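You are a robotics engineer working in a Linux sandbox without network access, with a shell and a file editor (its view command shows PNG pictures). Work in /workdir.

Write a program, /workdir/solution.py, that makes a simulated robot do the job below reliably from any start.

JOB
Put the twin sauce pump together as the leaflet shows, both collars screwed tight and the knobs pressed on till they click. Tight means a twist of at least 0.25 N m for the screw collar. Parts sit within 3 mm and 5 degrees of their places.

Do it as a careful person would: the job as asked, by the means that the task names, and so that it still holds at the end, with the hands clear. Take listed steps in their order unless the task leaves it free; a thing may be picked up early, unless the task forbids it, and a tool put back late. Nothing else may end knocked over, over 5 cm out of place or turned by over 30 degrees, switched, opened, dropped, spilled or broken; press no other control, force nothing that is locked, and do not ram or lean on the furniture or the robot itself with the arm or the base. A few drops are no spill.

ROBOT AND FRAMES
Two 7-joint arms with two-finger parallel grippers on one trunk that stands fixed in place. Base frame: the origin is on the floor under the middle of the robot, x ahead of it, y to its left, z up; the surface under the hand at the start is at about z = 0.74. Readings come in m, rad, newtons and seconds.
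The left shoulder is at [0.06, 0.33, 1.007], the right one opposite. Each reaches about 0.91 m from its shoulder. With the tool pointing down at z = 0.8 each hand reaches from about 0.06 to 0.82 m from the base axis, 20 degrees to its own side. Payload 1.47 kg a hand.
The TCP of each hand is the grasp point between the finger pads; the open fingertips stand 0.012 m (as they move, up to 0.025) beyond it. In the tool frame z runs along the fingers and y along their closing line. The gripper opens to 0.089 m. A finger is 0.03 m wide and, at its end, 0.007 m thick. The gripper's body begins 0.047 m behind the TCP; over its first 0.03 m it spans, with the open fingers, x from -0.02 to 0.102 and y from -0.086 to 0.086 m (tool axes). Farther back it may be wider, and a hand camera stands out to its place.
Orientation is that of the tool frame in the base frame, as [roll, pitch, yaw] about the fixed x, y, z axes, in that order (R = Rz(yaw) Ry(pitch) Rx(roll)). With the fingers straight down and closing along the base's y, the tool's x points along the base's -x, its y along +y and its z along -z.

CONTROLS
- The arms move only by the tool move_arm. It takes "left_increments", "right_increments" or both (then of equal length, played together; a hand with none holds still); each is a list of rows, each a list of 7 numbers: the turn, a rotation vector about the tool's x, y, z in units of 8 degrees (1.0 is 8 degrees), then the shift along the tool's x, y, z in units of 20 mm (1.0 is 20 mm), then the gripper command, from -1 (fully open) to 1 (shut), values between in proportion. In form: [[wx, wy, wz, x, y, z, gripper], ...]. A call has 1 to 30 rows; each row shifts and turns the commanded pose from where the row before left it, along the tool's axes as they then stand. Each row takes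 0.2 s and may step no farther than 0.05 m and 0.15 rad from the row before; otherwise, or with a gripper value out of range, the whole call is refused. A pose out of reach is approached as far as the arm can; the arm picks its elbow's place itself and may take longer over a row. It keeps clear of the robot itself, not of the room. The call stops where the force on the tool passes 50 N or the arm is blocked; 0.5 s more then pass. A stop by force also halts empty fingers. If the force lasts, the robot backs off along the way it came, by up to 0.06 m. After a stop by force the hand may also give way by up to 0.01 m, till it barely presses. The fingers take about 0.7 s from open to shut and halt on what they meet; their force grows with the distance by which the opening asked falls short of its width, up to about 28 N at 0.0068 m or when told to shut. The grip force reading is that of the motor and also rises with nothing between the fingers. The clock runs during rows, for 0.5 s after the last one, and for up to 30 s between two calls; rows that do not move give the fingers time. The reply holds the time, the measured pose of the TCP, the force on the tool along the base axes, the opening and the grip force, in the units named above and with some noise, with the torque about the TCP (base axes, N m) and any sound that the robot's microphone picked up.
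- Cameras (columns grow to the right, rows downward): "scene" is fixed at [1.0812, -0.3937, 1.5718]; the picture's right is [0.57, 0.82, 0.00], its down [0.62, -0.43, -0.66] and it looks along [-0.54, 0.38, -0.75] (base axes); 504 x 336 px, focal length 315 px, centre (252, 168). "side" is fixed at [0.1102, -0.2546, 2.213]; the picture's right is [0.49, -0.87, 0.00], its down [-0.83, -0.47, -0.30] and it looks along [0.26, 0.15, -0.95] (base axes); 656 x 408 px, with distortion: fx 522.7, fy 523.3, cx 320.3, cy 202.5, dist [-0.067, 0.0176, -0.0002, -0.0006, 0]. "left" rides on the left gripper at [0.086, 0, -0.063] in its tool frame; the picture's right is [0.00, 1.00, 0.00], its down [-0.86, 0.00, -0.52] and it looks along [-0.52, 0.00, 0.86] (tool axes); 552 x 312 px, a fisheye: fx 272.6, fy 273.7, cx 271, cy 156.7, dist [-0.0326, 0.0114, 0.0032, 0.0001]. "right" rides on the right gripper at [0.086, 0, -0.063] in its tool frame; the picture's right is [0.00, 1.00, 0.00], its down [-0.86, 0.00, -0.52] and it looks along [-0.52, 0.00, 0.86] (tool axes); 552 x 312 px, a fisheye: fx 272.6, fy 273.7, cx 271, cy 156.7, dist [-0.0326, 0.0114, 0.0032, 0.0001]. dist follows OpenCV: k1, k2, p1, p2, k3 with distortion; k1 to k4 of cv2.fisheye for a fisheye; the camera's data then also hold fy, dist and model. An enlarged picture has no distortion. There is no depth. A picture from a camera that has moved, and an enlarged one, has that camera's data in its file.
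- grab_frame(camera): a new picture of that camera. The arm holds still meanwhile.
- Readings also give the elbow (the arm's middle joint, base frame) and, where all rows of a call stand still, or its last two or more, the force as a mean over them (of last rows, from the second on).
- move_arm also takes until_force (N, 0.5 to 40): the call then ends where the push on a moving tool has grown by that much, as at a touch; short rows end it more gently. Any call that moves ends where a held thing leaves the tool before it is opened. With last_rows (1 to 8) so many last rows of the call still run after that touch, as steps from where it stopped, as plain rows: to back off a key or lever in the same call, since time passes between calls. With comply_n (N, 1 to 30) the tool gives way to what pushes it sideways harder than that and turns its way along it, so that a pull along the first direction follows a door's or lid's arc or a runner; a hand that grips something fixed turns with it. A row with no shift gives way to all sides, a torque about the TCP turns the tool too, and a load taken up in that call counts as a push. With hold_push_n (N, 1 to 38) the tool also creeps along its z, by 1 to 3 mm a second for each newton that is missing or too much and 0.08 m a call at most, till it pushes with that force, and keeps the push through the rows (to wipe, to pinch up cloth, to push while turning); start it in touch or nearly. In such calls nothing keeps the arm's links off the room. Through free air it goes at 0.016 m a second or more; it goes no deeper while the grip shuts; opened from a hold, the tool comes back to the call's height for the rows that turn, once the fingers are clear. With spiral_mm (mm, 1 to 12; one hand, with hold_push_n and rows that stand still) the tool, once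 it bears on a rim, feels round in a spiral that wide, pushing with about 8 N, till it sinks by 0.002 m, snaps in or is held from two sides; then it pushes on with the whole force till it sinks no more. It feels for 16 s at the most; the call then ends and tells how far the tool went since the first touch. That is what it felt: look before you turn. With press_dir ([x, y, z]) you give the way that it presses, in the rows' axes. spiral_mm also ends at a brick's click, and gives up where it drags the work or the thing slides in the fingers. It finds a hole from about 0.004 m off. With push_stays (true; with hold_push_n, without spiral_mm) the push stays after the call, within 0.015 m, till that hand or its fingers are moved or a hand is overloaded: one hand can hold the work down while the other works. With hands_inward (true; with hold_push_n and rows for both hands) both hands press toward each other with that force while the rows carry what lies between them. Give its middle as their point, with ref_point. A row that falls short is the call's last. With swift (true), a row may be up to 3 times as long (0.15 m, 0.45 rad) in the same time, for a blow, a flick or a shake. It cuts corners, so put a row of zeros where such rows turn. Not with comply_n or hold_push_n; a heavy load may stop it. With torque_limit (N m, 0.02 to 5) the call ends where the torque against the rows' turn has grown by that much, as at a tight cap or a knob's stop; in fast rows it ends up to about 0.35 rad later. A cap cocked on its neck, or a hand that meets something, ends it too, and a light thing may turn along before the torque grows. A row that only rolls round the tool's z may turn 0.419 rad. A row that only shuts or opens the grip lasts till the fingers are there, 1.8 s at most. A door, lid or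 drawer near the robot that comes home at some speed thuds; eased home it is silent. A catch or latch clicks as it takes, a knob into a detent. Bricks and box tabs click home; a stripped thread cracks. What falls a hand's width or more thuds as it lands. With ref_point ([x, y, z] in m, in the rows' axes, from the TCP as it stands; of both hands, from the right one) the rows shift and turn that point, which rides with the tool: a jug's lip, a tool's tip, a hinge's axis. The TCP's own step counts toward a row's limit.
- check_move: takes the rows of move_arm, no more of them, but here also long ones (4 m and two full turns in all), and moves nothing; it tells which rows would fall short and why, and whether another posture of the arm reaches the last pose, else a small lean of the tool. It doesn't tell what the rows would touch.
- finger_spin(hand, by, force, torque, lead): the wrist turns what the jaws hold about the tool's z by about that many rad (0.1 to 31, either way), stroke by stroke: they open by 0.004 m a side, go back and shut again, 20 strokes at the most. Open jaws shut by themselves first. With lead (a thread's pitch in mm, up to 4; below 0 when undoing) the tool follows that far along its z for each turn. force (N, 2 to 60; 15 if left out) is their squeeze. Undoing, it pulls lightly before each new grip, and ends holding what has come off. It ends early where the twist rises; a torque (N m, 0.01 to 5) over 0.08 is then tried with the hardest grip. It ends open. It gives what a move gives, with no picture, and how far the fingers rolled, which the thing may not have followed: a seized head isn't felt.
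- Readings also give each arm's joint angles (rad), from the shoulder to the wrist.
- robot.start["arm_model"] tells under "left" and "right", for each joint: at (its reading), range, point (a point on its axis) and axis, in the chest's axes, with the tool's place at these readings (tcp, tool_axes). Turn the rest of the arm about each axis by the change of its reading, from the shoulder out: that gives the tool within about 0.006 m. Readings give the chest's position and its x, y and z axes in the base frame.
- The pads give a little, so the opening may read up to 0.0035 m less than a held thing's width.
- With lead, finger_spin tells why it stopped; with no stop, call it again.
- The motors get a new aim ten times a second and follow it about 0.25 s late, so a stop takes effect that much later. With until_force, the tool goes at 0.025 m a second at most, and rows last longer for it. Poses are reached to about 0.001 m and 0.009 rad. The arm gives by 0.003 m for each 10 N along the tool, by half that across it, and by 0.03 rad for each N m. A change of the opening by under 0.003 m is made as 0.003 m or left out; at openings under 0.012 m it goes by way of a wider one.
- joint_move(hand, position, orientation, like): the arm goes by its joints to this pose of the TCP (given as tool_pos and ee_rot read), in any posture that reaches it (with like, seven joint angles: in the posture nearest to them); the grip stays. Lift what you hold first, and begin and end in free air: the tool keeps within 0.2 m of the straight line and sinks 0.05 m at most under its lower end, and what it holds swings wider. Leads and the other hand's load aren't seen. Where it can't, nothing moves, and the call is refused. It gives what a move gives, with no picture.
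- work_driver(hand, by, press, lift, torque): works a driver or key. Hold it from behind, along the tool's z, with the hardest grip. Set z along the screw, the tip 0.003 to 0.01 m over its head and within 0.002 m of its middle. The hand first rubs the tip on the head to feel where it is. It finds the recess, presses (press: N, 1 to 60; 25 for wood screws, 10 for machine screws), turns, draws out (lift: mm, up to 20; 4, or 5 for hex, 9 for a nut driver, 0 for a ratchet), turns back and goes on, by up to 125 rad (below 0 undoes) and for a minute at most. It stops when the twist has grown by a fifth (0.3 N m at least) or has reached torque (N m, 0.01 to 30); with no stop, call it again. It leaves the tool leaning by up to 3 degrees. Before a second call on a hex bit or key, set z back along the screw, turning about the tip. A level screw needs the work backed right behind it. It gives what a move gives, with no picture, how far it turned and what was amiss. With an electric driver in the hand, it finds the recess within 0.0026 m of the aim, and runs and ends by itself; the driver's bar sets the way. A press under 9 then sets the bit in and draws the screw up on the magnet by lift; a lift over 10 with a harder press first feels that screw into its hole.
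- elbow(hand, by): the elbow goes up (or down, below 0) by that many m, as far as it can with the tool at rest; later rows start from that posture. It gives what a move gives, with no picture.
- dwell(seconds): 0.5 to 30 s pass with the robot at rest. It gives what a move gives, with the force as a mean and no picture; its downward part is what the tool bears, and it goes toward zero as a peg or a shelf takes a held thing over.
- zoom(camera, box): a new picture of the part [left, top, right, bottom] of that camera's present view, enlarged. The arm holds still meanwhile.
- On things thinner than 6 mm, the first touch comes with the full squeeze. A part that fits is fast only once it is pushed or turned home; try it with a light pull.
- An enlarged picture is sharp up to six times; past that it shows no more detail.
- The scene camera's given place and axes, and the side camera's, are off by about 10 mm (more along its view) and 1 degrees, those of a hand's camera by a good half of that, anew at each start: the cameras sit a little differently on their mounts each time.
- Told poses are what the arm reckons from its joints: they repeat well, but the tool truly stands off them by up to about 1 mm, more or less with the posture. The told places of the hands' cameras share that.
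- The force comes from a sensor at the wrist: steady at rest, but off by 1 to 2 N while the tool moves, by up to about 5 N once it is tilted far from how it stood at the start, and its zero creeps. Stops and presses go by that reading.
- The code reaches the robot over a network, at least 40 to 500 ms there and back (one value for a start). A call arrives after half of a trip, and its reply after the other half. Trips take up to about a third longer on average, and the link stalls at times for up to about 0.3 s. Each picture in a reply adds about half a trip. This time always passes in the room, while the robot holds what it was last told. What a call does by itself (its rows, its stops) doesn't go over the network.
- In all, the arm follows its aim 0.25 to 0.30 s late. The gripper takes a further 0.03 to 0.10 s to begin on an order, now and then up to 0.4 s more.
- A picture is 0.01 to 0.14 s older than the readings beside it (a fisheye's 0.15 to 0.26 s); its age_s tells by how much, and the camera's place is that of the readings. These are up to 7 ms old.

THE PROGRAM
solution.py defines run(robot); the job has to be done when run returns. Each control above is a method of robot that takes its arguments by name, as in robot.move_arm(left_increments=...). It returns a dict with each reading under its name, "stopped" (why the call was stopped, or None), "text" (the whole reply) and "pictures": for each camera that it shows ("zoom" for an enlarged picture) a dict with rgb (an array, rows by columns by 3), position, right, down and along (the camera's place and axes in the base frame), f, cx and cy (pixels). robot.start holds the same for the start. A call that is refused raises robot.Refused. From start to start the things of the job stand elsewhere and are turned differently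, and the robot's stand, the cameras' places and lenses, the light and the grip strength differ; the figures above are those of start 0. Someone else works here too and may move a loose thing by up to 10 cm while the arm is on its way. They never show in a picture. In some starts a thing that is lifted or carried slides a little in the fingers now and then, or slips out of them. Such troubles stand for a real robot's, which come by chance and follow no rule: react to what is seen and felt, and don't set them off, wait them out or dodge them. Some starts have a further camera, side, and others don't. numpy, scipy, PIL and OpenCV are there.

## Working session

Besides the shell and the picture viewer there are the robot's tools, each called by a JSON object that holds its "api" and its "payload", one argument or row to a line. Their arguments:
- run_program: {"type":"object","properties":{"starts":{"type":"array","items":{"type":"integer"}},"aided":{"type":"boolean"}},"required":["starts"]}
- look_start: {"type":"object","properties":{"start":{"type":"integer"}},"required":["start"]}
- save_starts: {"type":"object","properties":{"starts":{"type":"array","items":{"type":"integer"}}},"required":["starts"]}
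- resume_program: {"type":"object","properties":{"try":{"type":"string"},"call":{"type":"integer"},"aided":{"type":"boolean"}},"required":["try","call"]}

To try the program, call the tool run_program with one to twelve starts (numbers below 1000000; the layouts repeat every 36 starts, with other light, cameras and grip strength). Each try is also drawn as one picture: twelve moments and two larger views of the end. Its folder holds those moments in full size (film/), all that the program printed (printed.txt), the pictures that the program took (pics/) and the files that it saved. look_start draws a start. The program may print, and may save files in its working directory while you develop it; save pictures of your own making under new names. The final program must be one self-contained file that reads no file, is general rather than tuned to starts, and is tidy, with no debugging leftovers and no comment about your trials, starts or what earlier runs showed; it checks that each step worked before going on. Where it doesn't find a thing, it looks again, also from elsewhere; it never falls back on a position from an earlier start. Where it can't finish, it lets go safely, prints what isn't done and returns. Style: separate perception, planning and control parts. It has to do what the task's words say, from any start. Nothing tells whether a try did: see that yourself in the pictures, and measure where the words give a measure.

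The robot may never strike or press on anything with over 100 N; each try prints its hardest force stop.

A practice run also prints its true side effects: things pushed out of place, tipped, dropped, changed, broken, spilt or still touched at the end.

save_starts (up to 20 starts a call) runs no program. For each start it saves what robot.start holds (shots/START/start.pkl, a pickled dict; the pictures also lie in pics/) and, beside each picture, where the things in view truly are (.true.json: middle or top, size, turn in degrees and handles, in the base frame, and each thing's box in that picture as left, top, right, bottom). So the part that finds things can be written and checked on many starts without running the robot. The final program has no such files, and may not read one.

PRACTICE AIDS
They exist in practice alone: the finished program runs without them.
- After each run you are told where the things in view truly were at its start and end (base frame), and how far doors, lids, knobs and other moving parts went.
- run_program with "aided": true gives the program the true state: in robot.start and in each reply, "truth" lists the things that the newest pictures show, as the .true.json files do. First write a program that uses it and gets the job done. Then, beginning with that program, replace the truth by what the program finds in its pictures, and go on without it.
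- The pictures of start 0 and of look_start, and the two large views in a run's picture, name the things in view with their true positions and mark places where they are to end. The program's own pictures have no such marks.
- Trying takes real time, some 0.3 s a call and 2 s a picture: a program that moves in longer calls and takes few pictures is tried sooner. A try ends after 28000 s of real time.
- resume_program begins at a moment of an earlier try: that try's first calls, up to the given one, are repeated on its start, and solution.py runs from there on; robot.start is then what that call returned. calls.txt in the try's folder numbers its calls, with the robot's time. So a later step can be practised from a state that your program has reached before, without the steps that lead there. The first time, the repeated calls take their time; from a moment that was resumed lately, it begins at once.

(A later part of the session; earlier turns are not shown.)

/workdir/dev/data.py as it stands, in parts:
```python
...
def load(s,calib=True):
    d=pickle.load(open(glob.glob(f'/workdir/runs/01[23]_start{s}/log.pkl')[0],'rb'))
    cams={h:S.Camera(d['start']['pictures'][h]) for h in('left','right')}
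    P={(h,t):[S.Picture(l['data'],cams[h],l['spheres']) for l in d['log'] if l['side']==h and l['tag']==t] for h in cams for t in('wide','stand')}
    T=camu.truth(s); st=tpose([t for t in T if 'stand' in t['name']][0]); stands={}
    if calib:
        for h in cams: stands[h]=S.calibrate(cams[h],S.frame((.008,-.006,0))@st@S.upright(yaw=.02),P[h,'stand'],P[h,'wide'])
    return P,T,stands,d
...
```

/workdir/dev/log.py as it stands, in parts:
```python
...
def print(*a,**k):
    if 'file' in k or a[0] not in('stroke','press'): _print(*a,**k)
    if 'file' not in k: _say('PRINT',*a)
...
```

View /workdir/v/ends_scene_032.png

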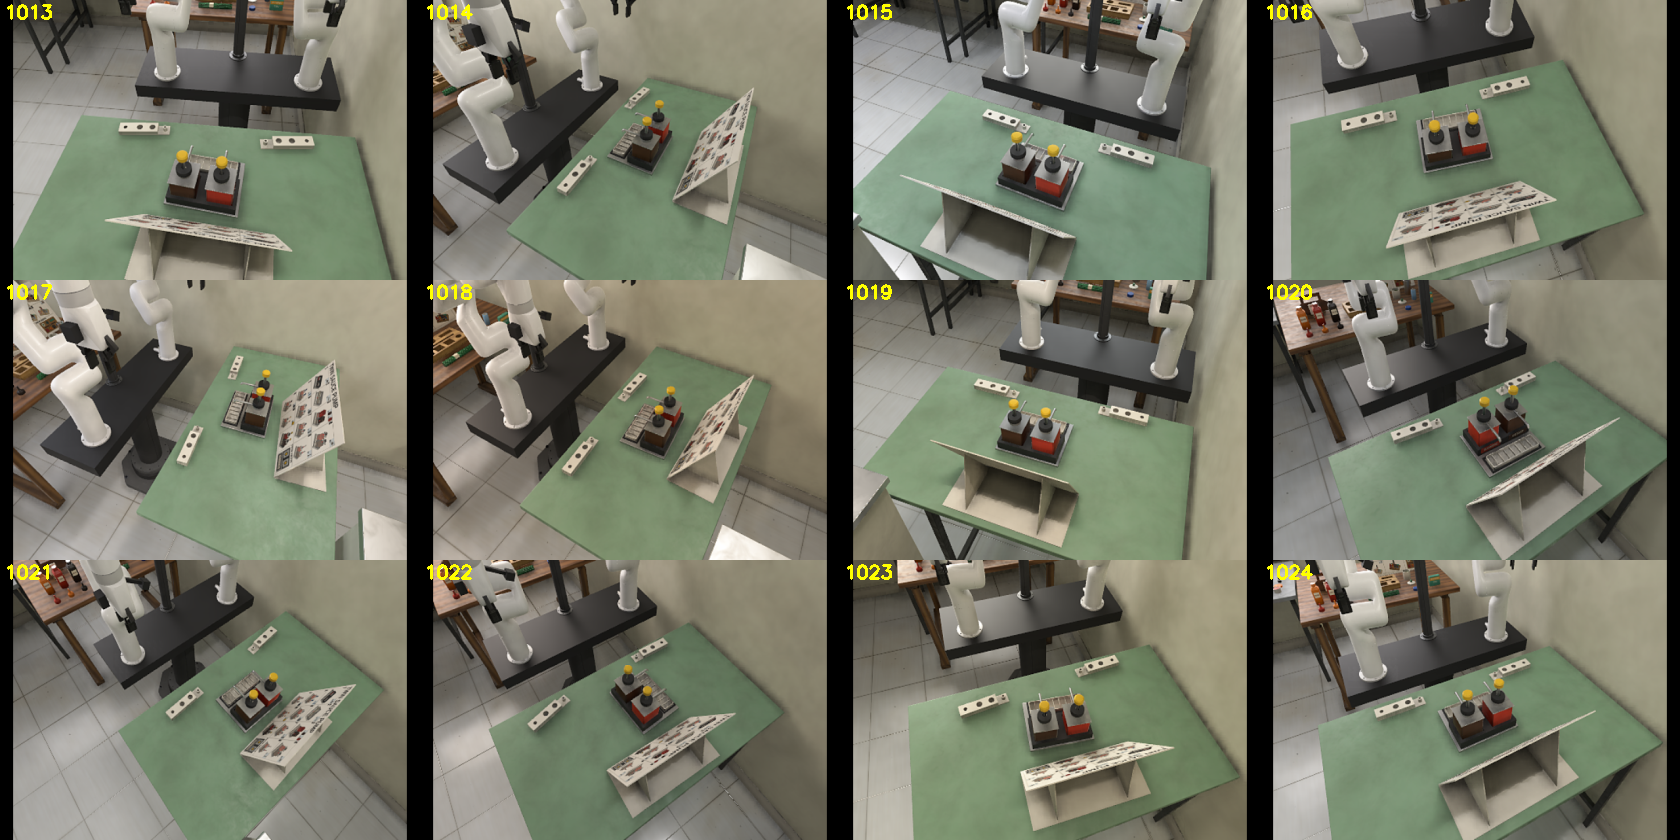

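View /workdir/v/ends_scene_033.png

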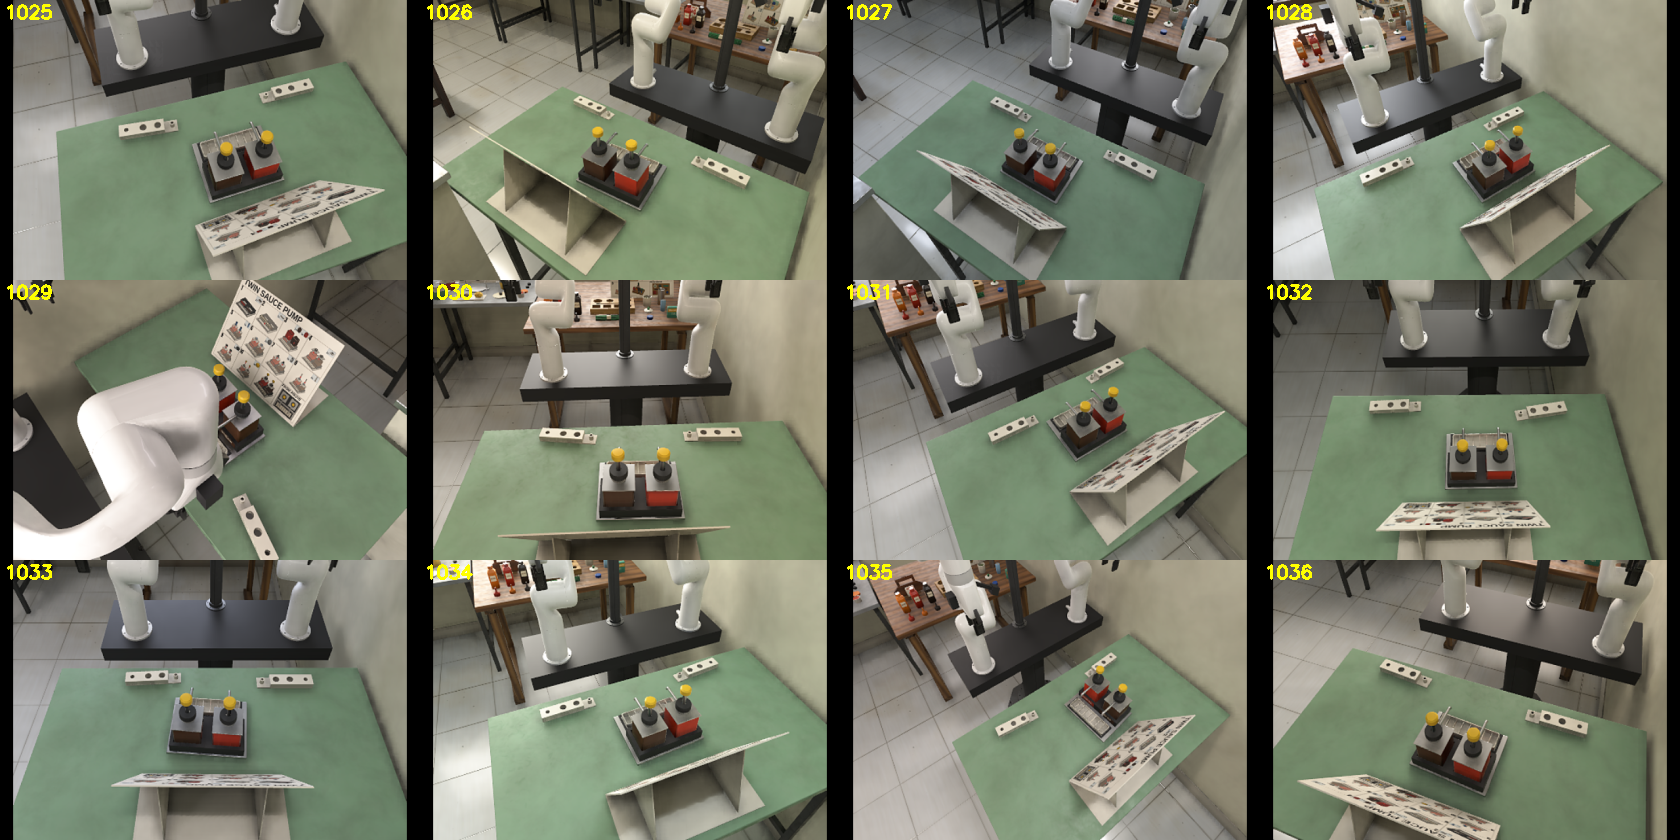

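View /workdir/v/ends_zoom_033.png

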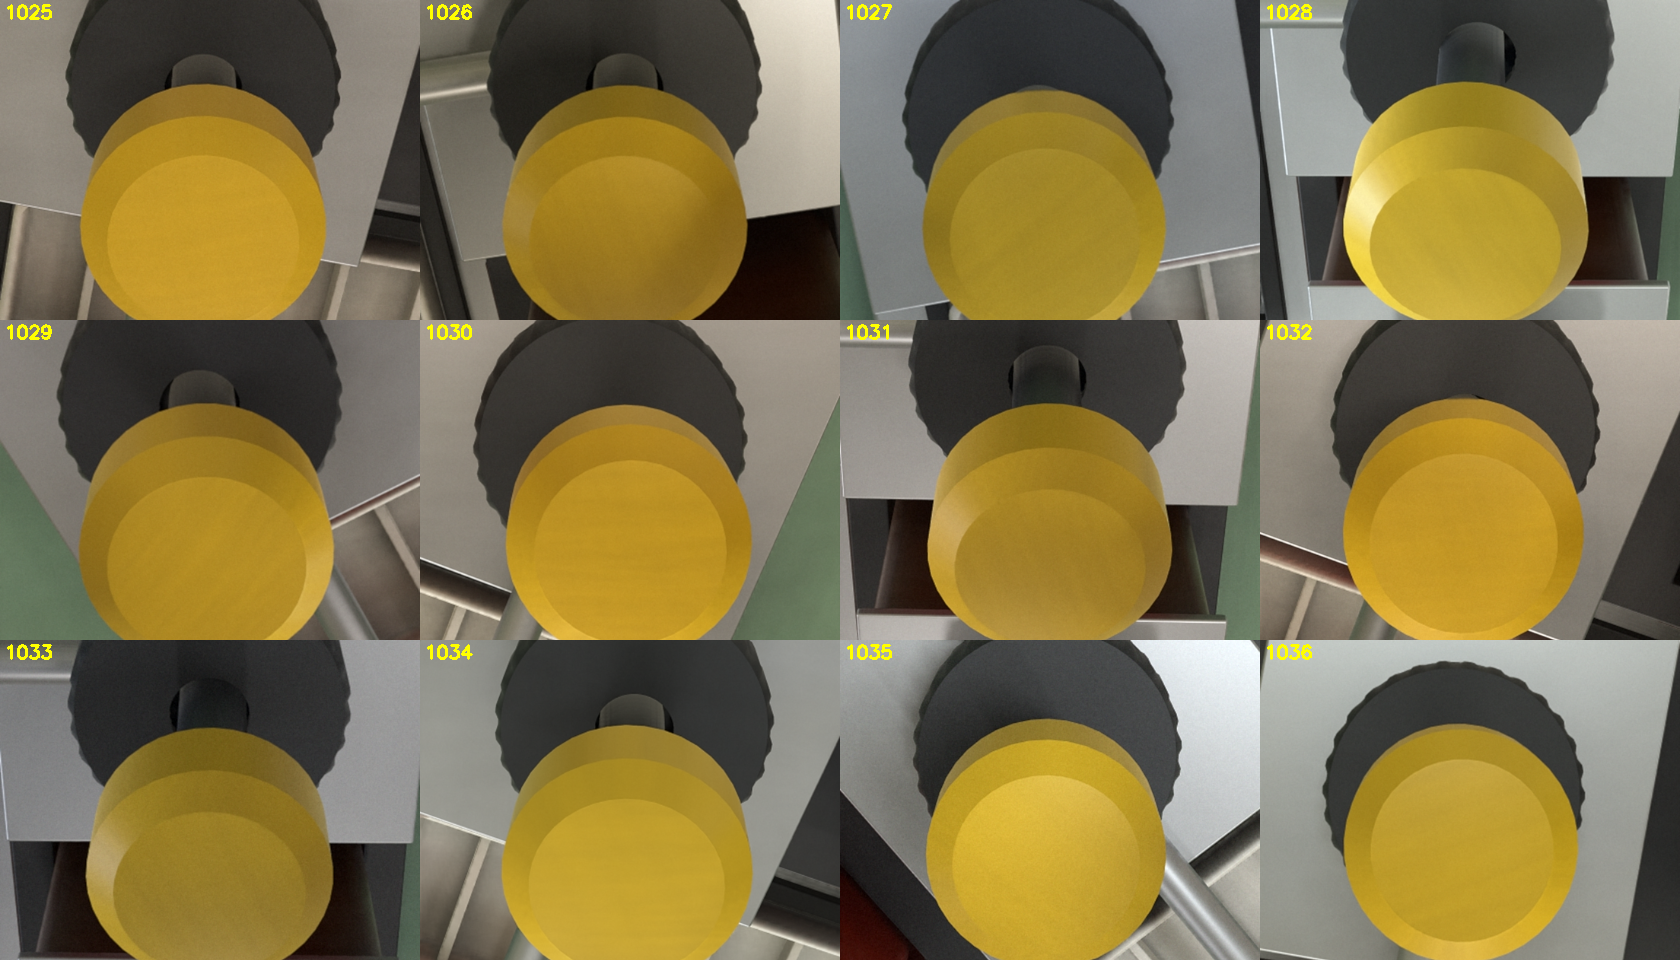

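```bash
cd /workdir/src; cat m_skills.py
```

```text
# ======================================================================================
# Control: taking and fitting parts
# ======================================================================================

TOUCH, GRIP_PRESS, TIP_PRESS = 4.0, 20.0, 36.0  # Newtons.
CHECK_VIEWS = ((30, 10, 0.24), (130, 10, 0.24), (220, 10, 0.24))
CROSS = ring_round(UP, 4)[[0, 2, 1, 3]]
FEELING = np.vstack([(0, 0, 0), 0.9 * MM * CROSS @ turn(UP, 45 * DEG), 1.7 * MM * CROSS])  # Where to try, aside of the aim.
NECK_ROLL = 20 * DEG  # How far a lid may turn in the fingers, which hold it by its round neck.
THREAD_PITCH, THREAD_LENGTH = 3 * MM, 735 * DEG
STOP_TWIST, TIGHT = 0.38, 0.29  # The job asks for 0.25 N m.
LID_PLAY = 3.5 * DEG  # Tightening turns lid and tub to the end of their play; this much brings them back.


class Carrier:
    """One arm's dealings with one part: it takes it, carries it and lets it go."""

    def __init__(self, cell, leg):
        self.cell, self.arm, self.pick, self.place = cell, cell.arms[leg.side], leg.pick, leg.place
        self.hold, self.kind = leg.pick.hold, leg.pick.hold.kind
        self.grasp = np.linalg.inv(self.hold.tool)  # The part's pose in the tool frame.
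        self.steady = False  # Whether a round part hangs in the fingers just as it stood on the table.

    @property
    def part(self):
        return Thing(self.kind, self.arm.pose @ self.grasp)

    def holds(self):
        return self.arm.asked_opening == 0 and abs(self.arm.opening - self.hold.width) < min(3.5 * MM, 0.6 * self.hold.width)

    def expect_held(self):
        if not self.holds():
            raise Trouble(f"the fingers do not hold the {self.kind.name}")

    def take_up(self, thing, least_support):
        """Takes the thing from where it lies, after a last look at it."""
        arm, scene, planned = self.arm, self.cell.scene, thing.pose
        self.cell.travel(arm, self.pick.hover, settle=False)
        arm.set_opening(self.pick.opening)
        expect_free(arm.move(self.pick.ready, 0.015))
        there = scene.confirm(thing, self.cell.close_up(arm, thing.hull), least_support)
        scene.things.remove(thing)
        if not there:
            raise Trouble(f"the {self.kind.name} is not where it was")
        self.pick = self.pick.moved(thing.pose @ np.linalg.inv(planned))
        self.grip()
        self.steady = thing.stands and not self.kind.symmetry and self.hold in fitting_holds(self.kind)
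        expect_free(arm.move(raised(self.pick.hand, self.pick.lift), 0.012))
        self.expect_held()

    def take_over(self, giver):
        """Takes the part that the other hand holds out."""
        giver.measure_grasp()
        self.pick = self.pick.moved(giver.part.pose @ np.linalg.inv(giver.place.part))
        self.cell.travel(self.arm, self.pick.hover, settle=False, alone=False)
        self.arm.set_opening(self.pick.opening)
        giver.expect_held()
        self.grip()

    def grip(self):
        """Goes in and shuts the fingers; comes out again if that fails."""
        try:
            expect_free(self.arm.move(self.pick.ready, 0.015))
            expect_free(self.arm.move(self.pick.hand, until_force=TOUCH))
            self.arm.set_opening(0)
            self.expect_held()
        except Trouble:
            self.let_go(self.pick, WAY_IN)
            raise
        missed = np.linalg.inv(self.arm.pose) @ self.pick.hand  # The pads centre the part only along their closing line.
        self.grasp = nudge(np.r_[missed[:3, 3], rotation_vector(missed[:3, :3])] * (1, 0, 1, 0, 1, 0)) @ self.grasp
        self.arm.load = place_spheres(self.kind.husk, self.grasp)

    def measure_grasp(self):
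        self.expect_held()
        part, hand = self.part, self.arm.pose
        from_above = self.hold in fitting_holds(self.kind)
        shape = self.kind.standing if from_above else self.kind.all_round
        roll = NECK_ROLL if from_above and self.kind is LID else 0.0
        pads = hand @ frame((0, 0, fingertip(self.hold.width) - 6 * MM))
        pose = locate_held(shape, part.pose, pads, self.cell.close_up(self.arm, part.hull), self.steady, roll)
        if pose is None:
            raise Trouble(f"the {self.kind.name} does not lie in the fingers as it should")
        self.grasp = np.linalg.inv(hand) @ pose

    def let_go(self, approach, distance=0.06):
        self.arm.set_opening(approach.opening)
        self.arm.load = NO_LOAD
        expect_free(self.arm.move(frame(distance * approach.way) @ self.arm.aim, 0.012))

    def rise(self):
        """Takes the hand straight up until it is clear to travel."""
        arm, lifts = self.arm, np.arange(0, 0.24, 0.01)
        clear = self.cell.space(arm).hover_clearance(raised(arm.aim, lifts), arm.hand_spheres()) > TRAVEL_MARGIN
        if not clear[0]:
            expect_free(arm.move(raised(arm.aim, lifts[clear.argmax() if clear.any() else -1]), 0.015))

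    def set_down(self, approach):
        """Puts the part down by the approach. If it cannot get there, it is lowered where it is."""
        arm, foot, way = self.arm, self.cell.scene.height, UP
        with contextlib.suppress(Trouble):
            self.rise()
            self.cell.travel(arm, approach.hover)
            self.measure_grasp()
            if approach.lift:
                hand = approach.part @ np.linalg.inv(self.grasp)
                expect_free(arm.move(raised(hand, arm.aim[2, 3] - hand[2, 3])))
                foot, way = Thing(self.kind, approach.part).foot, approach.way
        if self.holds():
            height = self.part.foot - foot
            arm.follow(raised(arm.aim, descent(height, -2.5 * MM, [0]) - height), until_force=TOUCH)
            self.let_go(replace(approach, way=way))

    def give_up(self):
        """Puts back what it holds or, if that was handed over, on a free place. Gives the place where the part was last."""
        if self.holds():
            places = () if self.pick.lift else self.cell.scene.free_places(self.kind, self.arm.pose[:3, 3])
            self.set_down(next(ways_to_set_down(self.cell.space(self.arm), self.hold, places), self.pick))
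        last_seen = self.part.middle
        self.withdraw()
        return last_seen

    def withdraw(self):
        """Leaves the hand open and clear of everything."""
        if self.arm.asked_opening == 0:
            self.arm.set_opening(self.pick.opening)
        self.arm.load = NO_LOAD
        self.rise()


class Shift:
    """Moves one part to a better place on the table, as a plan has it."""
    fastened = False

    def __init__(self, cell, plan, least_support):
        self.scene, self.thing, self.least_support = cell.scene, plan.thing, least_support
        self.carrier = Carrier(cell, plan.legs[0])

    def run(self):
        self.carrier.take_up(self.thing, self.least_support)
        self.carrier.set_down(self.carrier.place)
        self.carrier.withdraw()
        self.thing.pose = self.carrier.place.part
        self.scene.things.append(self.thing)

    def abandon(self):
        return self.carrier.give_up()


class Transfer:
    """Brings one part to its seat, as a plan has it."""

    def __init__(self, cell, plan, least_support):
        self.cell, self.scene, self.thing, self.seat, self.kind = cell, cell.scene, plan.thing, plan.seat, plan.thing.kind
        self.carriers = [Carrier(cell, leg) for leg in plan.legs]
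        self.carrier, self.fitter = self.carriers[0], self.carriers[-1]
        self.arm, self.place = self.fitter.arm, self.fitter.place
        self.part_at_release = np.linalg.inv(self.seat.pose) @ self.place.part
        self.least_support, self.fastened, self.checked = least_support, False, False

    def run(self):
        self.measure_seat()
        self.carrier.take_up(self.thing, self.least_support)
        if self.carrier is not self.fitter:
            self.hand_over()
        self.cell.travel(self.arm, self.place.hover)
        self.fit()
        self.fitter.let_go(self.place)
        self.check()

    def measure_seat(self):
        """Measures what the part goes onto, from the very posture in which the part will be brought."""
        self.cell.travel(self.arm, self.place.hover)
        tops = [base.hull[base.hull[:, 2] > base.hull[:, 2].max() - 45 * MM] for base in self.seat.bases]
        picture = self.cell.close_up(self.arm, np.vstack(tops))
        for base in self.seat.bases:
            self.scene.confirm(base, picture, FAINT_SUPPORT)

    def hand_over(self):
        giver = self.carrier
        self.cell.travel(giver.arm, giver.place.hover)
        self.fitter.take_over(giver)
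        self.carrier = self.fitter
        giver.let_go(giver.place, STAND_OFF)
        self.cell.park(giver.arm)
        self.fitter.expect_held()

    def fit(self):
        """Lowers the part into its seat and makes it fast there."""
        goal = self.seat.pose @ self.part_at_release
        sway = (self.seat.bases[-1].position - self.seat.bases[0].position) * (1, 1, 0)
        for _ in range(3):
            self.fitter.measure_grasp()
            if self.insert(goal, sway):
                break
            self.fitter.steady = False
        else:
            raise Trouble(f"the {self.kind.name} does not go home")
        self.fastened = self.kind in FASTENINGS
        if self.fastened:
            FASTENINGS[self.kind](self.arm, self.seat.pose, self.place)

    def insert(self, goal, sway):
        """Lowers the part to the goal, feeling round for the way wherever it catches. If there is none, it comes up again."""
        arm, handling, grasp = self.arm, HANDLING[self.kind], self.fitter.grasp
        narrows = np.array(handling.narrows) - handling.release
        hand = goal @ np.linalg.inv(grasp)
        height = max(handling.entry - handling.release, 0) + 4 * MM
        bottom = -2.5 * MM if np.isclose(narrows, 0).any() else 0.0
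        arm.move(raised(hand, arm.aim[2, 3] - hand[2, 3]))
        if arm.move(frame(sway) @ raised(hand, height), until_force=TOUCH)["stopped"]:
            height = arm.pose[2, 3] - hand[2, 3] + 3 * MM
        lag = 0.7 * ((arm.aim - arm.pose) @ grasp)[:3, 3] * (1, 1, 0)
        for aside in FEELING @ goal[:3, :3].T:
            self.fitter.expect_held()
            heights = descent(height, bottom, narrows)[:, None]
            path = frame(heights * UP + np.clip(heights / 0.05, 0, 1) * sway + lag + aside) @ hand
            if aside.any():
                arm.follow([raised(arm.aim, 3 * MM), path[0]])
            arm.follow(path, until_force=TOUCH)
            height = arm.pose[2, 3] - hand[2, 3] + 3 * MM
            if height < handling.home + 3 * MM:
                self.fitter.expect_held()
                return True
        arm.move(frame(-aside) @ path[0])
        arm.move(raised(hand, self.place.lift), 0.012)
        return False

    def check(self):
        """Looks whether the part sits as it should, and notes where it is."""
        thing, seat, self.checked = self.thing, self.seat, True
        thing.pose, thing.assembled = seat.pose, True
        self.scene.things.append(thing)
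        try:
            pose = self.look_into_barrel() if self.kind in (BALL, SPRING) else self.look_at_seat()
        finally:
            self.scene.things.remove(thing)
        if not sits(self.kind, pose, seat.pose):
            raise Trouble(f"the {self.kind.name} does not sit in its place")
        thing.pose, seat.thing = upright((*pose[:2, 3], seat.pose[2, 3]), yaw_of(pose)), thing
        self.scene.things.append(thing)

    def look_at_seat(self):
        blockers, hull = self.scene.blockers(self.thing), self.thing.hull
        pose = locate_seated(self.kind, self.seat.pose, [self.cell.close_up(self.arm, hull)], blockers)
        self.fitter.rise()
        if not sits(self.kind, pose, self.seat.pose):
            pictures = self.cell.views(self.arm, hull.mean(0), 0.6 * np.ptp(hull, axis=0).max() + 0.01, CHECK_VIEWS)
            pose = locate_seated(self.kind, self.seat.pose, pictures, blockers)
        return pose

    def look_into_barrel(self):
        barrel = self.seat.base.thing
        mouth = barrel.position + BARREL.prisms[0][6] * UP
        self.fitter.rise()
        joints = self.cell.space(self.arm).overhead(mouth, self.arm.joints)
        if joints is None:
            raise Trouble("the camera cannot get over the barrel")
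        self.cell.travel(self.arm, joints)
        return self.seat.pose if lies_in_barrel(self.kind, barrel, self.cell.close_up(self.arm, mouth[None], 22 * MM)) else None

    def abandon(self):
        """After a trouble: frees the hand, and looks whether the part fell into its seat. Gives the place where it was last."""
        if self.fastened:
            return self.carrier.withdraw()
        last_seen = self.carrier.give_up()
        over_seat = np.linalg.norm((last_seen - self.seat.pose[:3, 3])[:2]) < 0.05 and self.thing not in self.scene.things
        if over_seat and self.carrier is self.fitter and not self.checked and self.kind not in FASTENINGS:
            with contextlib.suppress(Trouble):
                self.check()
        return last_seen


def sits(kind, pose, seat):
    return (pose is not None and np.linalg.norm((pose - seat)[:3, 3]) < 3.5 * MM and tilt_of(pose) < 3.5 * DEG
            and (not kind.symmetry or abs(wrap(yaw_of(pose) - yaw_of(seat))) < 4 * DEG))


def descent(top, bottom, narrows):
    """Heights for the rows of a way down; they lie close together where the part may meet something."""
    heights = [top]
    while heights[-1] > bottom:
        careful = any(-2 * MM < heights[-1] - narrow < 5.5 * MM for narrow in narrows)
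        heights.append(max(heights[-1] - (1.2 * MM if careful else 4 * MM), bottom))
    return np.array(heights)


def press(arm, force):
    """Presses straight down, harder step by step, until a click is heard or the force is reached. Tells whether it clicked."""
    start = arm.reading("ft_force")[2]
    for _ in range(int(force / 2)):
        reply = arm.follow(raised(arm.aim, -np.array([1, 2, 3, 3]) * MM))
        if "snap" in reply["text"] or "click" in reply["text"]:
            return True
        if arm.reading("ft_force")[2] - start > force:
            break
    return False


def snap(arm, seat, approach):
    """Presses the knob on its rod until it clicks: in the grip, and if that is too weak, with the shut fingertips."""
    held = arm.aim
    clicked = press(arm, GRIP_PRESS)
    arm.move(held, 0.004)
    if not clicked:
        arm.set_opening(approach.opening)
        arm.move(raised(held, 0.04))
        arm.set_opening(0)
        lowest_tip = held[:3, :3] @ (-13 * MM * np.sign(np.round(held[2, 0], 1)), 0, fingertip(0))
        over_knob = frame(seat[:3, 3] + KNOB.prisms[0][6] * UP - lowest_tip, held[:3, :3])
        arm.move(raised(over_knob, 8 * MM))
        arm.move(raised(over_knob, -3 * MM), 0.0015, until_force=TOUCH)
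        clicked = press(arm, TIP_PRESS)
        arm.move(raised(over_knob, 8 * MM), 0.004)
    if not clicked:
        raise Trouble("the knob does not click")


def twist(arm, centre):
    """The counter-clockwise torque on the hand about the vertical through the centre."""
    return (arm.reading("ft_torque") + np.cross(arm.pose[:3, 3] - centre, arm.reading("ft_force")))[2]


def proves_tight(arm, centre, poses, zero):
    """Winds the hand on through the poses, at rest in each, and tells whether the collar comes to bear enough twist."""
    for pose in poses:
        arm.follow([pose] * 3)
        borne = twist(arm, centre) - zero
        if borne > TIGHT:
            print(f"A collar bears a twist of {borne:.2f} N m.")
            arm.move(frame(centre) @ upright(yaw=LID_PLAY) @ frame(-centre) @ pose)
            return True
    return False


def screw(arm, seat, approach):
    """Turns the collar, which rests on its thread, clockwise in strokes until it is down and proves tight in a new grip."""
    centre, start = seat[:3, 3], raised(arm.aim, -0.5 * MM)
    lowest = start[2, 3] - 1.8 * MM

    def turned(angles, pitch=0.0):
        return frame(centre) @ upright(np.outer(-angles / (2 * np.pi) * pitch, UP), -angles) @ frame(-centre) @ start

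    total, down, zero = 0.0, False, 0.0
    while total < 2 * THREAD_LENGTH:
        if down and proves_tight(arm, centre, turned(np.arange(1, 20) * 0.015), zero):
            return
        pace = 0.09 if total + approach.stroke < 0.93 * THREAD_LENGTH else 0.05
        angles = np.arange(approach.stroke, wrap(yaw_of(start) - yaw_of(arm.aim)) + 0.005, -pace)[::-1]
        stop = arm.follow(turned(angles, THREAD_PITCH), torque_limit=STOP_TWIST)["stopped"]
        angle = wrap(yaw_of(start) - yaw_of(arm.aim))
        total += max(angle, 0.3)
        down = bool(stop) or total > 1.1 * THREAD_LENGTH
        arm.set_opening(approach.opening)
        start = raised(start, max(-angle / (2 * np.pi) * THREAD_PITCH, lowest - start[2, 3]))
        expect_free(arm.follow(turned(np.linspace(angle, 0, int(abs(angle) / 0.14) + 2))))
        zero = twist(arm, centre)
        arm.set_opening(0)
    raise Trouble("the collar does not get tight")


FASTENINGS = {COLLAR: screw, KNOB: snap}
```

```bash
cd /workdir/runs; for d in 031_start1002 031_start1003 031_start1011 032_start1013 032_start1014 032_start1015 032_start1023 033_start1026 033_start1027 033_start1034 033_start1031; do echo "$d: $(ls $d/pics | grep png | grep -v zoom | sed 's/.png//' | awk -F_ '$1>75' | tr '\n' ' ')"; done; sed -n 1,200p /workdir/src/l_cell.py | grep -n "def views" -A32
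```

```text
031_start1002: 
031_start1003: 
031_start1011: 
032_start1013: 
032_start1014: 
032_start1015: 
032_start1023: 
033_start1026: 
033_start1027: 
033_start1034: 
033_start1031: 
64:    def views(self, arm, target, radius, stances):
65-        """Pictures of the target from each yaw, lean and distance that the arm can come near to."""
66-        pictures = []
67-        for yaw, lean, distance in stances:
68-            joints = self.space(arm).viewpoint(target, arm.kinematics.outward * yaw * DEG, lean * DEG, distance)
69-            if joints is not None:
70-                with contextlib.suppress(NoRoute):
71-                    self.travel(arm, joints)
72-                    pictures.append(arm.photograph(target + radius * ring_round(target - arm.eye, 12), self.spheres()))
73-        return pictures
74-
75-
76-def expect_free(reply):
77-    if reply["stopped"]:
78-        raise Trouble(f"a free move was stopped: {reply['stopped']}")
79-
80-
```

```bash
cd /workdir/dev; cat > trb.py <<'E'
import sys,glob,json,cv2,numpy as np
# pictures that were taken to search again: wide views (small focal length) after the survey
rows=[]
for d in sys.argv[1:]:
    fs=sorted(glob.glob(f'/workdir/runs/{d}/pics/*_zoom.json'))
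    info=[]
    for f in fs:
        j=json.load(open(f)); info.append((int(f.split('/')[-1].split('_')[0]),j['f'],np.round(j['position'],2)))
    hi=[i for i,(n,f,p) in enumerate(info) if i>24 and p[2]>1.08 and f<700]
    print(d,len(fs),[(info[i][0],int(info[i][1])) for i in hi])
E
python3 trb.py 033_start1031 031_start1002 031_start1003 031_start1011 032_start1013 032_start1014 032_start1015 032_start1023 033_start1026 033_start1027 033_start1034
```

```text
033_start1031 92 [(254, 670)]
031_start1002 105 [(417, 534), (421, 542), (424, 544), (427, 534)]
031_start1003 102 [(324, 507), (328, 516), (331, 515), (334, 509)]
031_start1011 105 [(111, 530), (115, 538), (118, 538), (122, 530)]
032_start1013 105 [(179, 520), (182, 527), (185, 529), (189, 519)]
032_start1014 110 [(156, 539), (159, 545), (163, 550), (166, 537), (537, 431), (540, 435), (543, 439), (546, 430)]
032_start1015 112 [(157, 532), (161, 537), (164, 543), (168, 532), (384, 532), (387, 542), (390, 543), (393, 532)]
032_start1023 105 [(212, 535), (215, 532), (218, 527), (221, 537)]
033_start1026 102 [(257, 518), (260, 525), (264, 529), (267, 518)]
033_start1027 102 [(185, 511), (189, 518), (192, 518), (195, 458)]
033_start1034 112 [(155, 512), (159, 516), (162, 521), (165, 476), (197, 511), (203, 521), (207, 514)]
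```

```bash
cd /workdir/dev; cat > trb2.py <<'E'
import glob,cv2,numpy as np
ev=[('031_start1002',417),('031_start1003',324),('031_start1011',111),('032_start1013',179),('032_start1014',156),('032_start1014',537),('032_start1015',157),('032_start1015',384),('032_start1023',212),('033_start1026',257),('033_start1027',185),('033_start1034',155),('033_start1034',197)]
tiles=[]
for d,n in ev:
    fs=sorted(glob.glob(f'/workdir/runs/{d}/pics/*_zoom.png'))
    i=[int(f.split('/')[-1].split('_')[0]) for f in fs].index(n)
    ims=[]
    for k in (i-1,i):
        im=cv2.resize(cv2.imread(fs[k]),(300,300),interpolation=cv2.INTER_AREA)
        cv2.putText(im,d[-4:]+' '+fs[k].split('/')[-1][:3],(4,18),0,0.6,(0,255,255),2); ims.append(im)
    tiles.append(np.hstack(ims))
while len(tiles)%3: tiles.append(np.zeros_like(tiles[0]))
cv2.imwrite('/workdir/v/troubles.png',np.vstack([np.hstack(tiles[i:i+3]) for i in range(0,len(tiles),3)]))
E
python3 trb2.py
```

```text
(no output)
```

View /workdir/v/troubles.png

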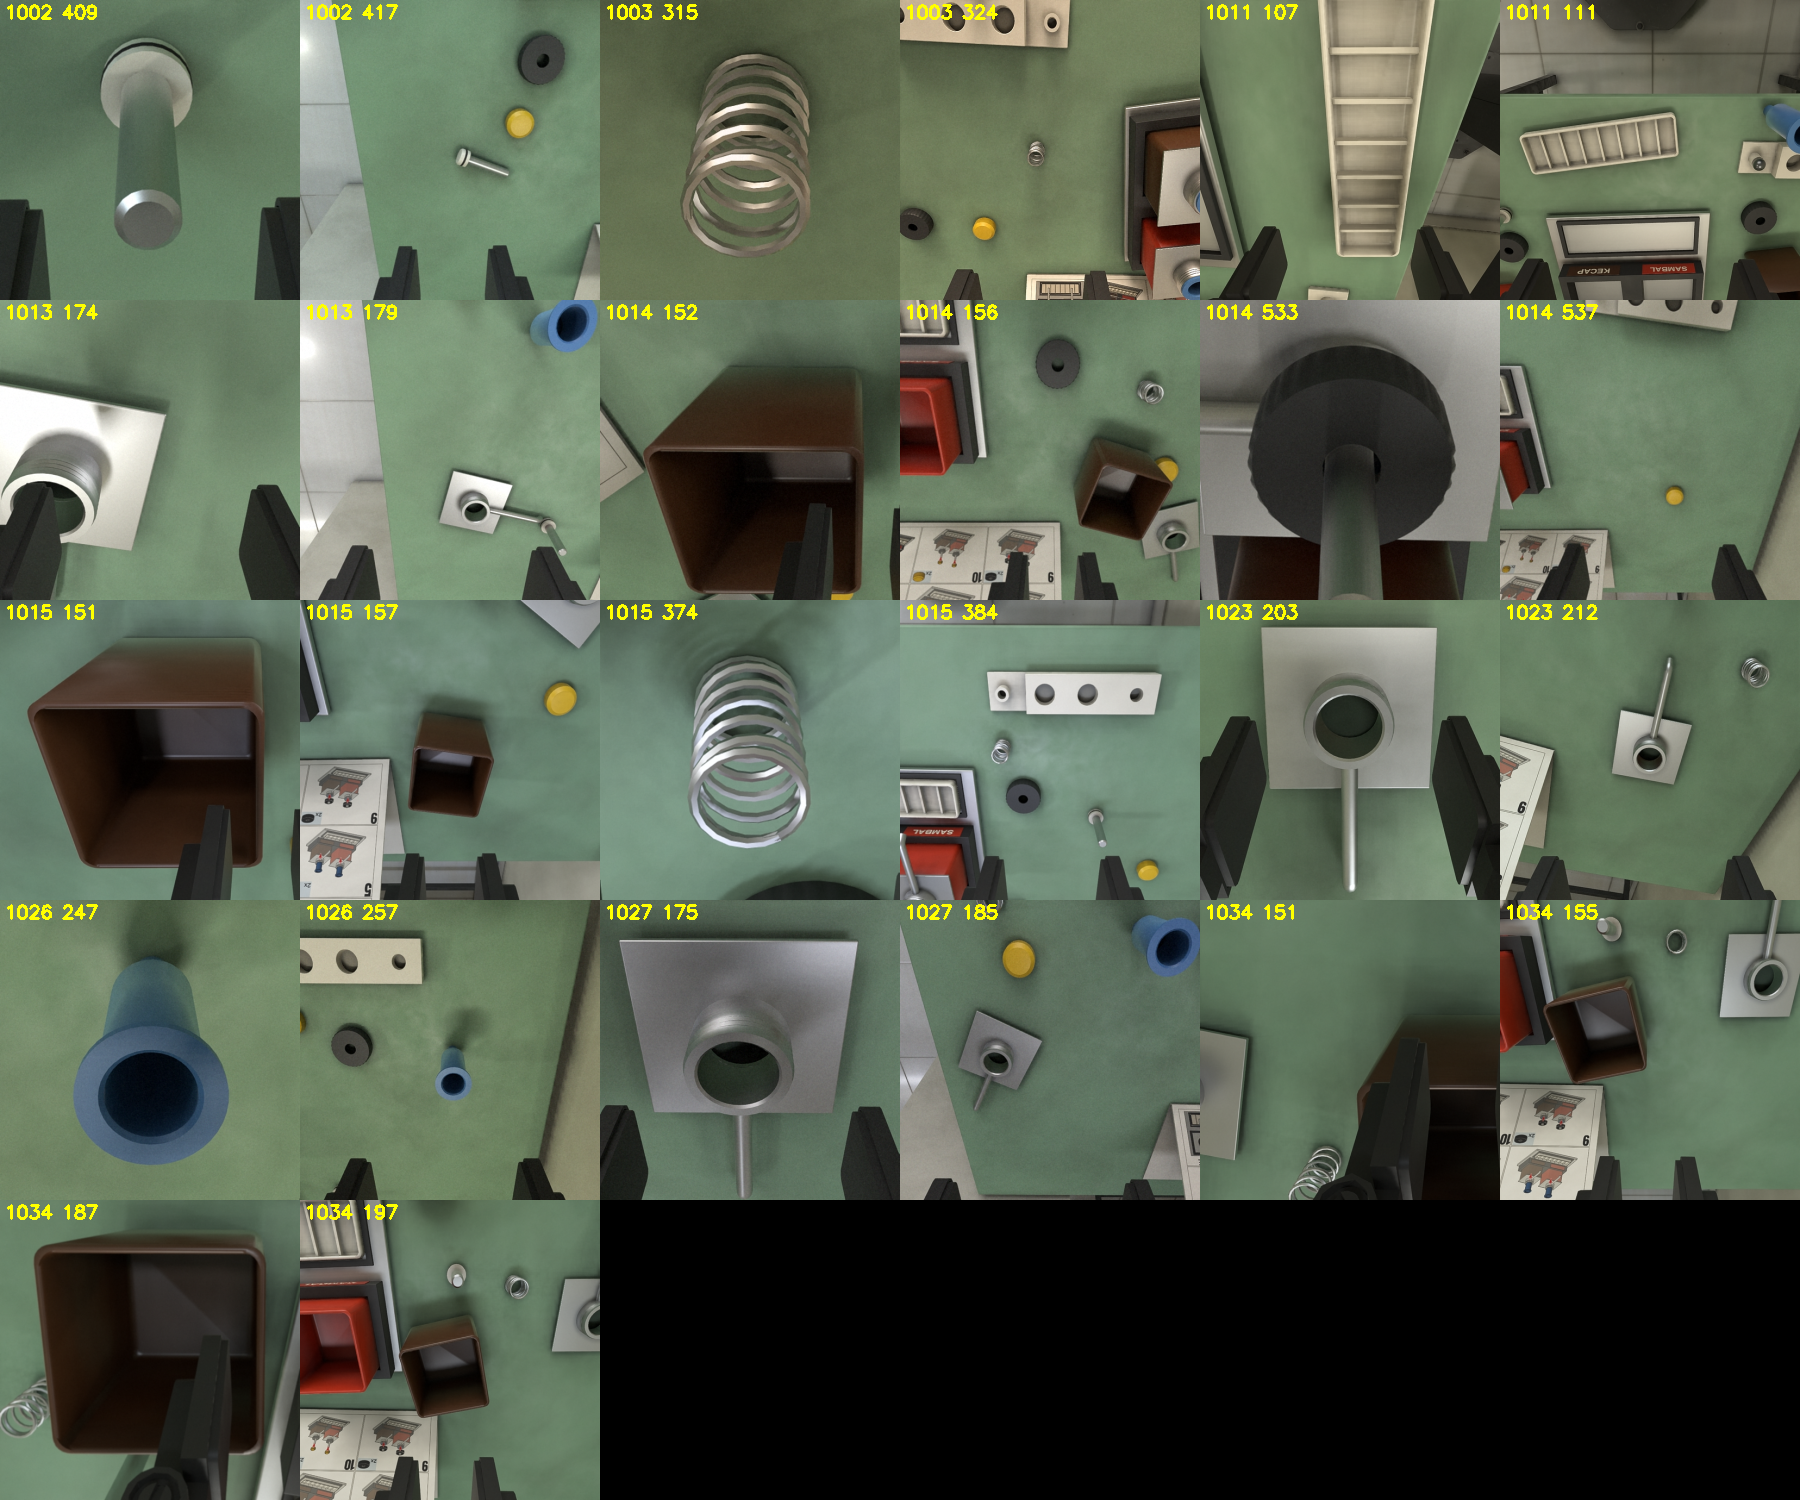

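```bash
cd /workdir; md5sum solution.py runs/03[123]_start*/solution.py | awk '{print $1}' | sort | uniq -c; grep -nE "open\(|pickle|truth|imread|imwrite|np\.load|np\.save|time\.sleep|TODO|debug" solution.py; grep -niE "trial|earlier run|layout|practice|start [0-9]" solution.py; grep -n "print(" solution.py; grep -n "^# [A-Z]" solution.py | head -40
```

```text
     37 09e4b573225c161bf9a04b02ce6c7596
2413:            print(f"A collar bears a twist of {borne:.2f} N m.")
2554:            print(f"Trouble: {trouble}")
2569:        print(f"Giving up: {trouble}")
2574:    print(f"Not done, still to be fitted: {', '.join(left_over)}" if left_over else "The pump is put together.")
32:# Geometry
150:# Models: the robot
281:# Models: the things on the table, drawn in mm with the origin at the middle of the foot
283:# An edge sample is a row of: point (3), tangent (3), facing (3), swell (1).
284:# It shows only while its facing does not point toward the camera.
285:# A swell moves the point sideways onto the outline of a round body.
598:# Models: how the parts are held and where they go
642:# Where a part that has fallen can be taken: the middle between the pads, their closing line and the width.
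691:# Perception: pictures
813:# Perception: fitting a model's edges to pictures
964:# Perception: finding things on the table
1099:# Perception: finding parts that fell, in whatever pose they lie
1262:# Perception: close looks, and what is known of the scene
1426:# Planning: postures, routes and viewpoints
1578:# Planning: grasps
1786:# Planning: one hand takes a part up as it lies and hands it to the other
1789:# Aside of the pad's middle, and back from its tip.
1885:# Control
2085:# Control: taking and fitting parts
2449:# The job
2452:# Yaw, lean and distance of the hand camera.
```

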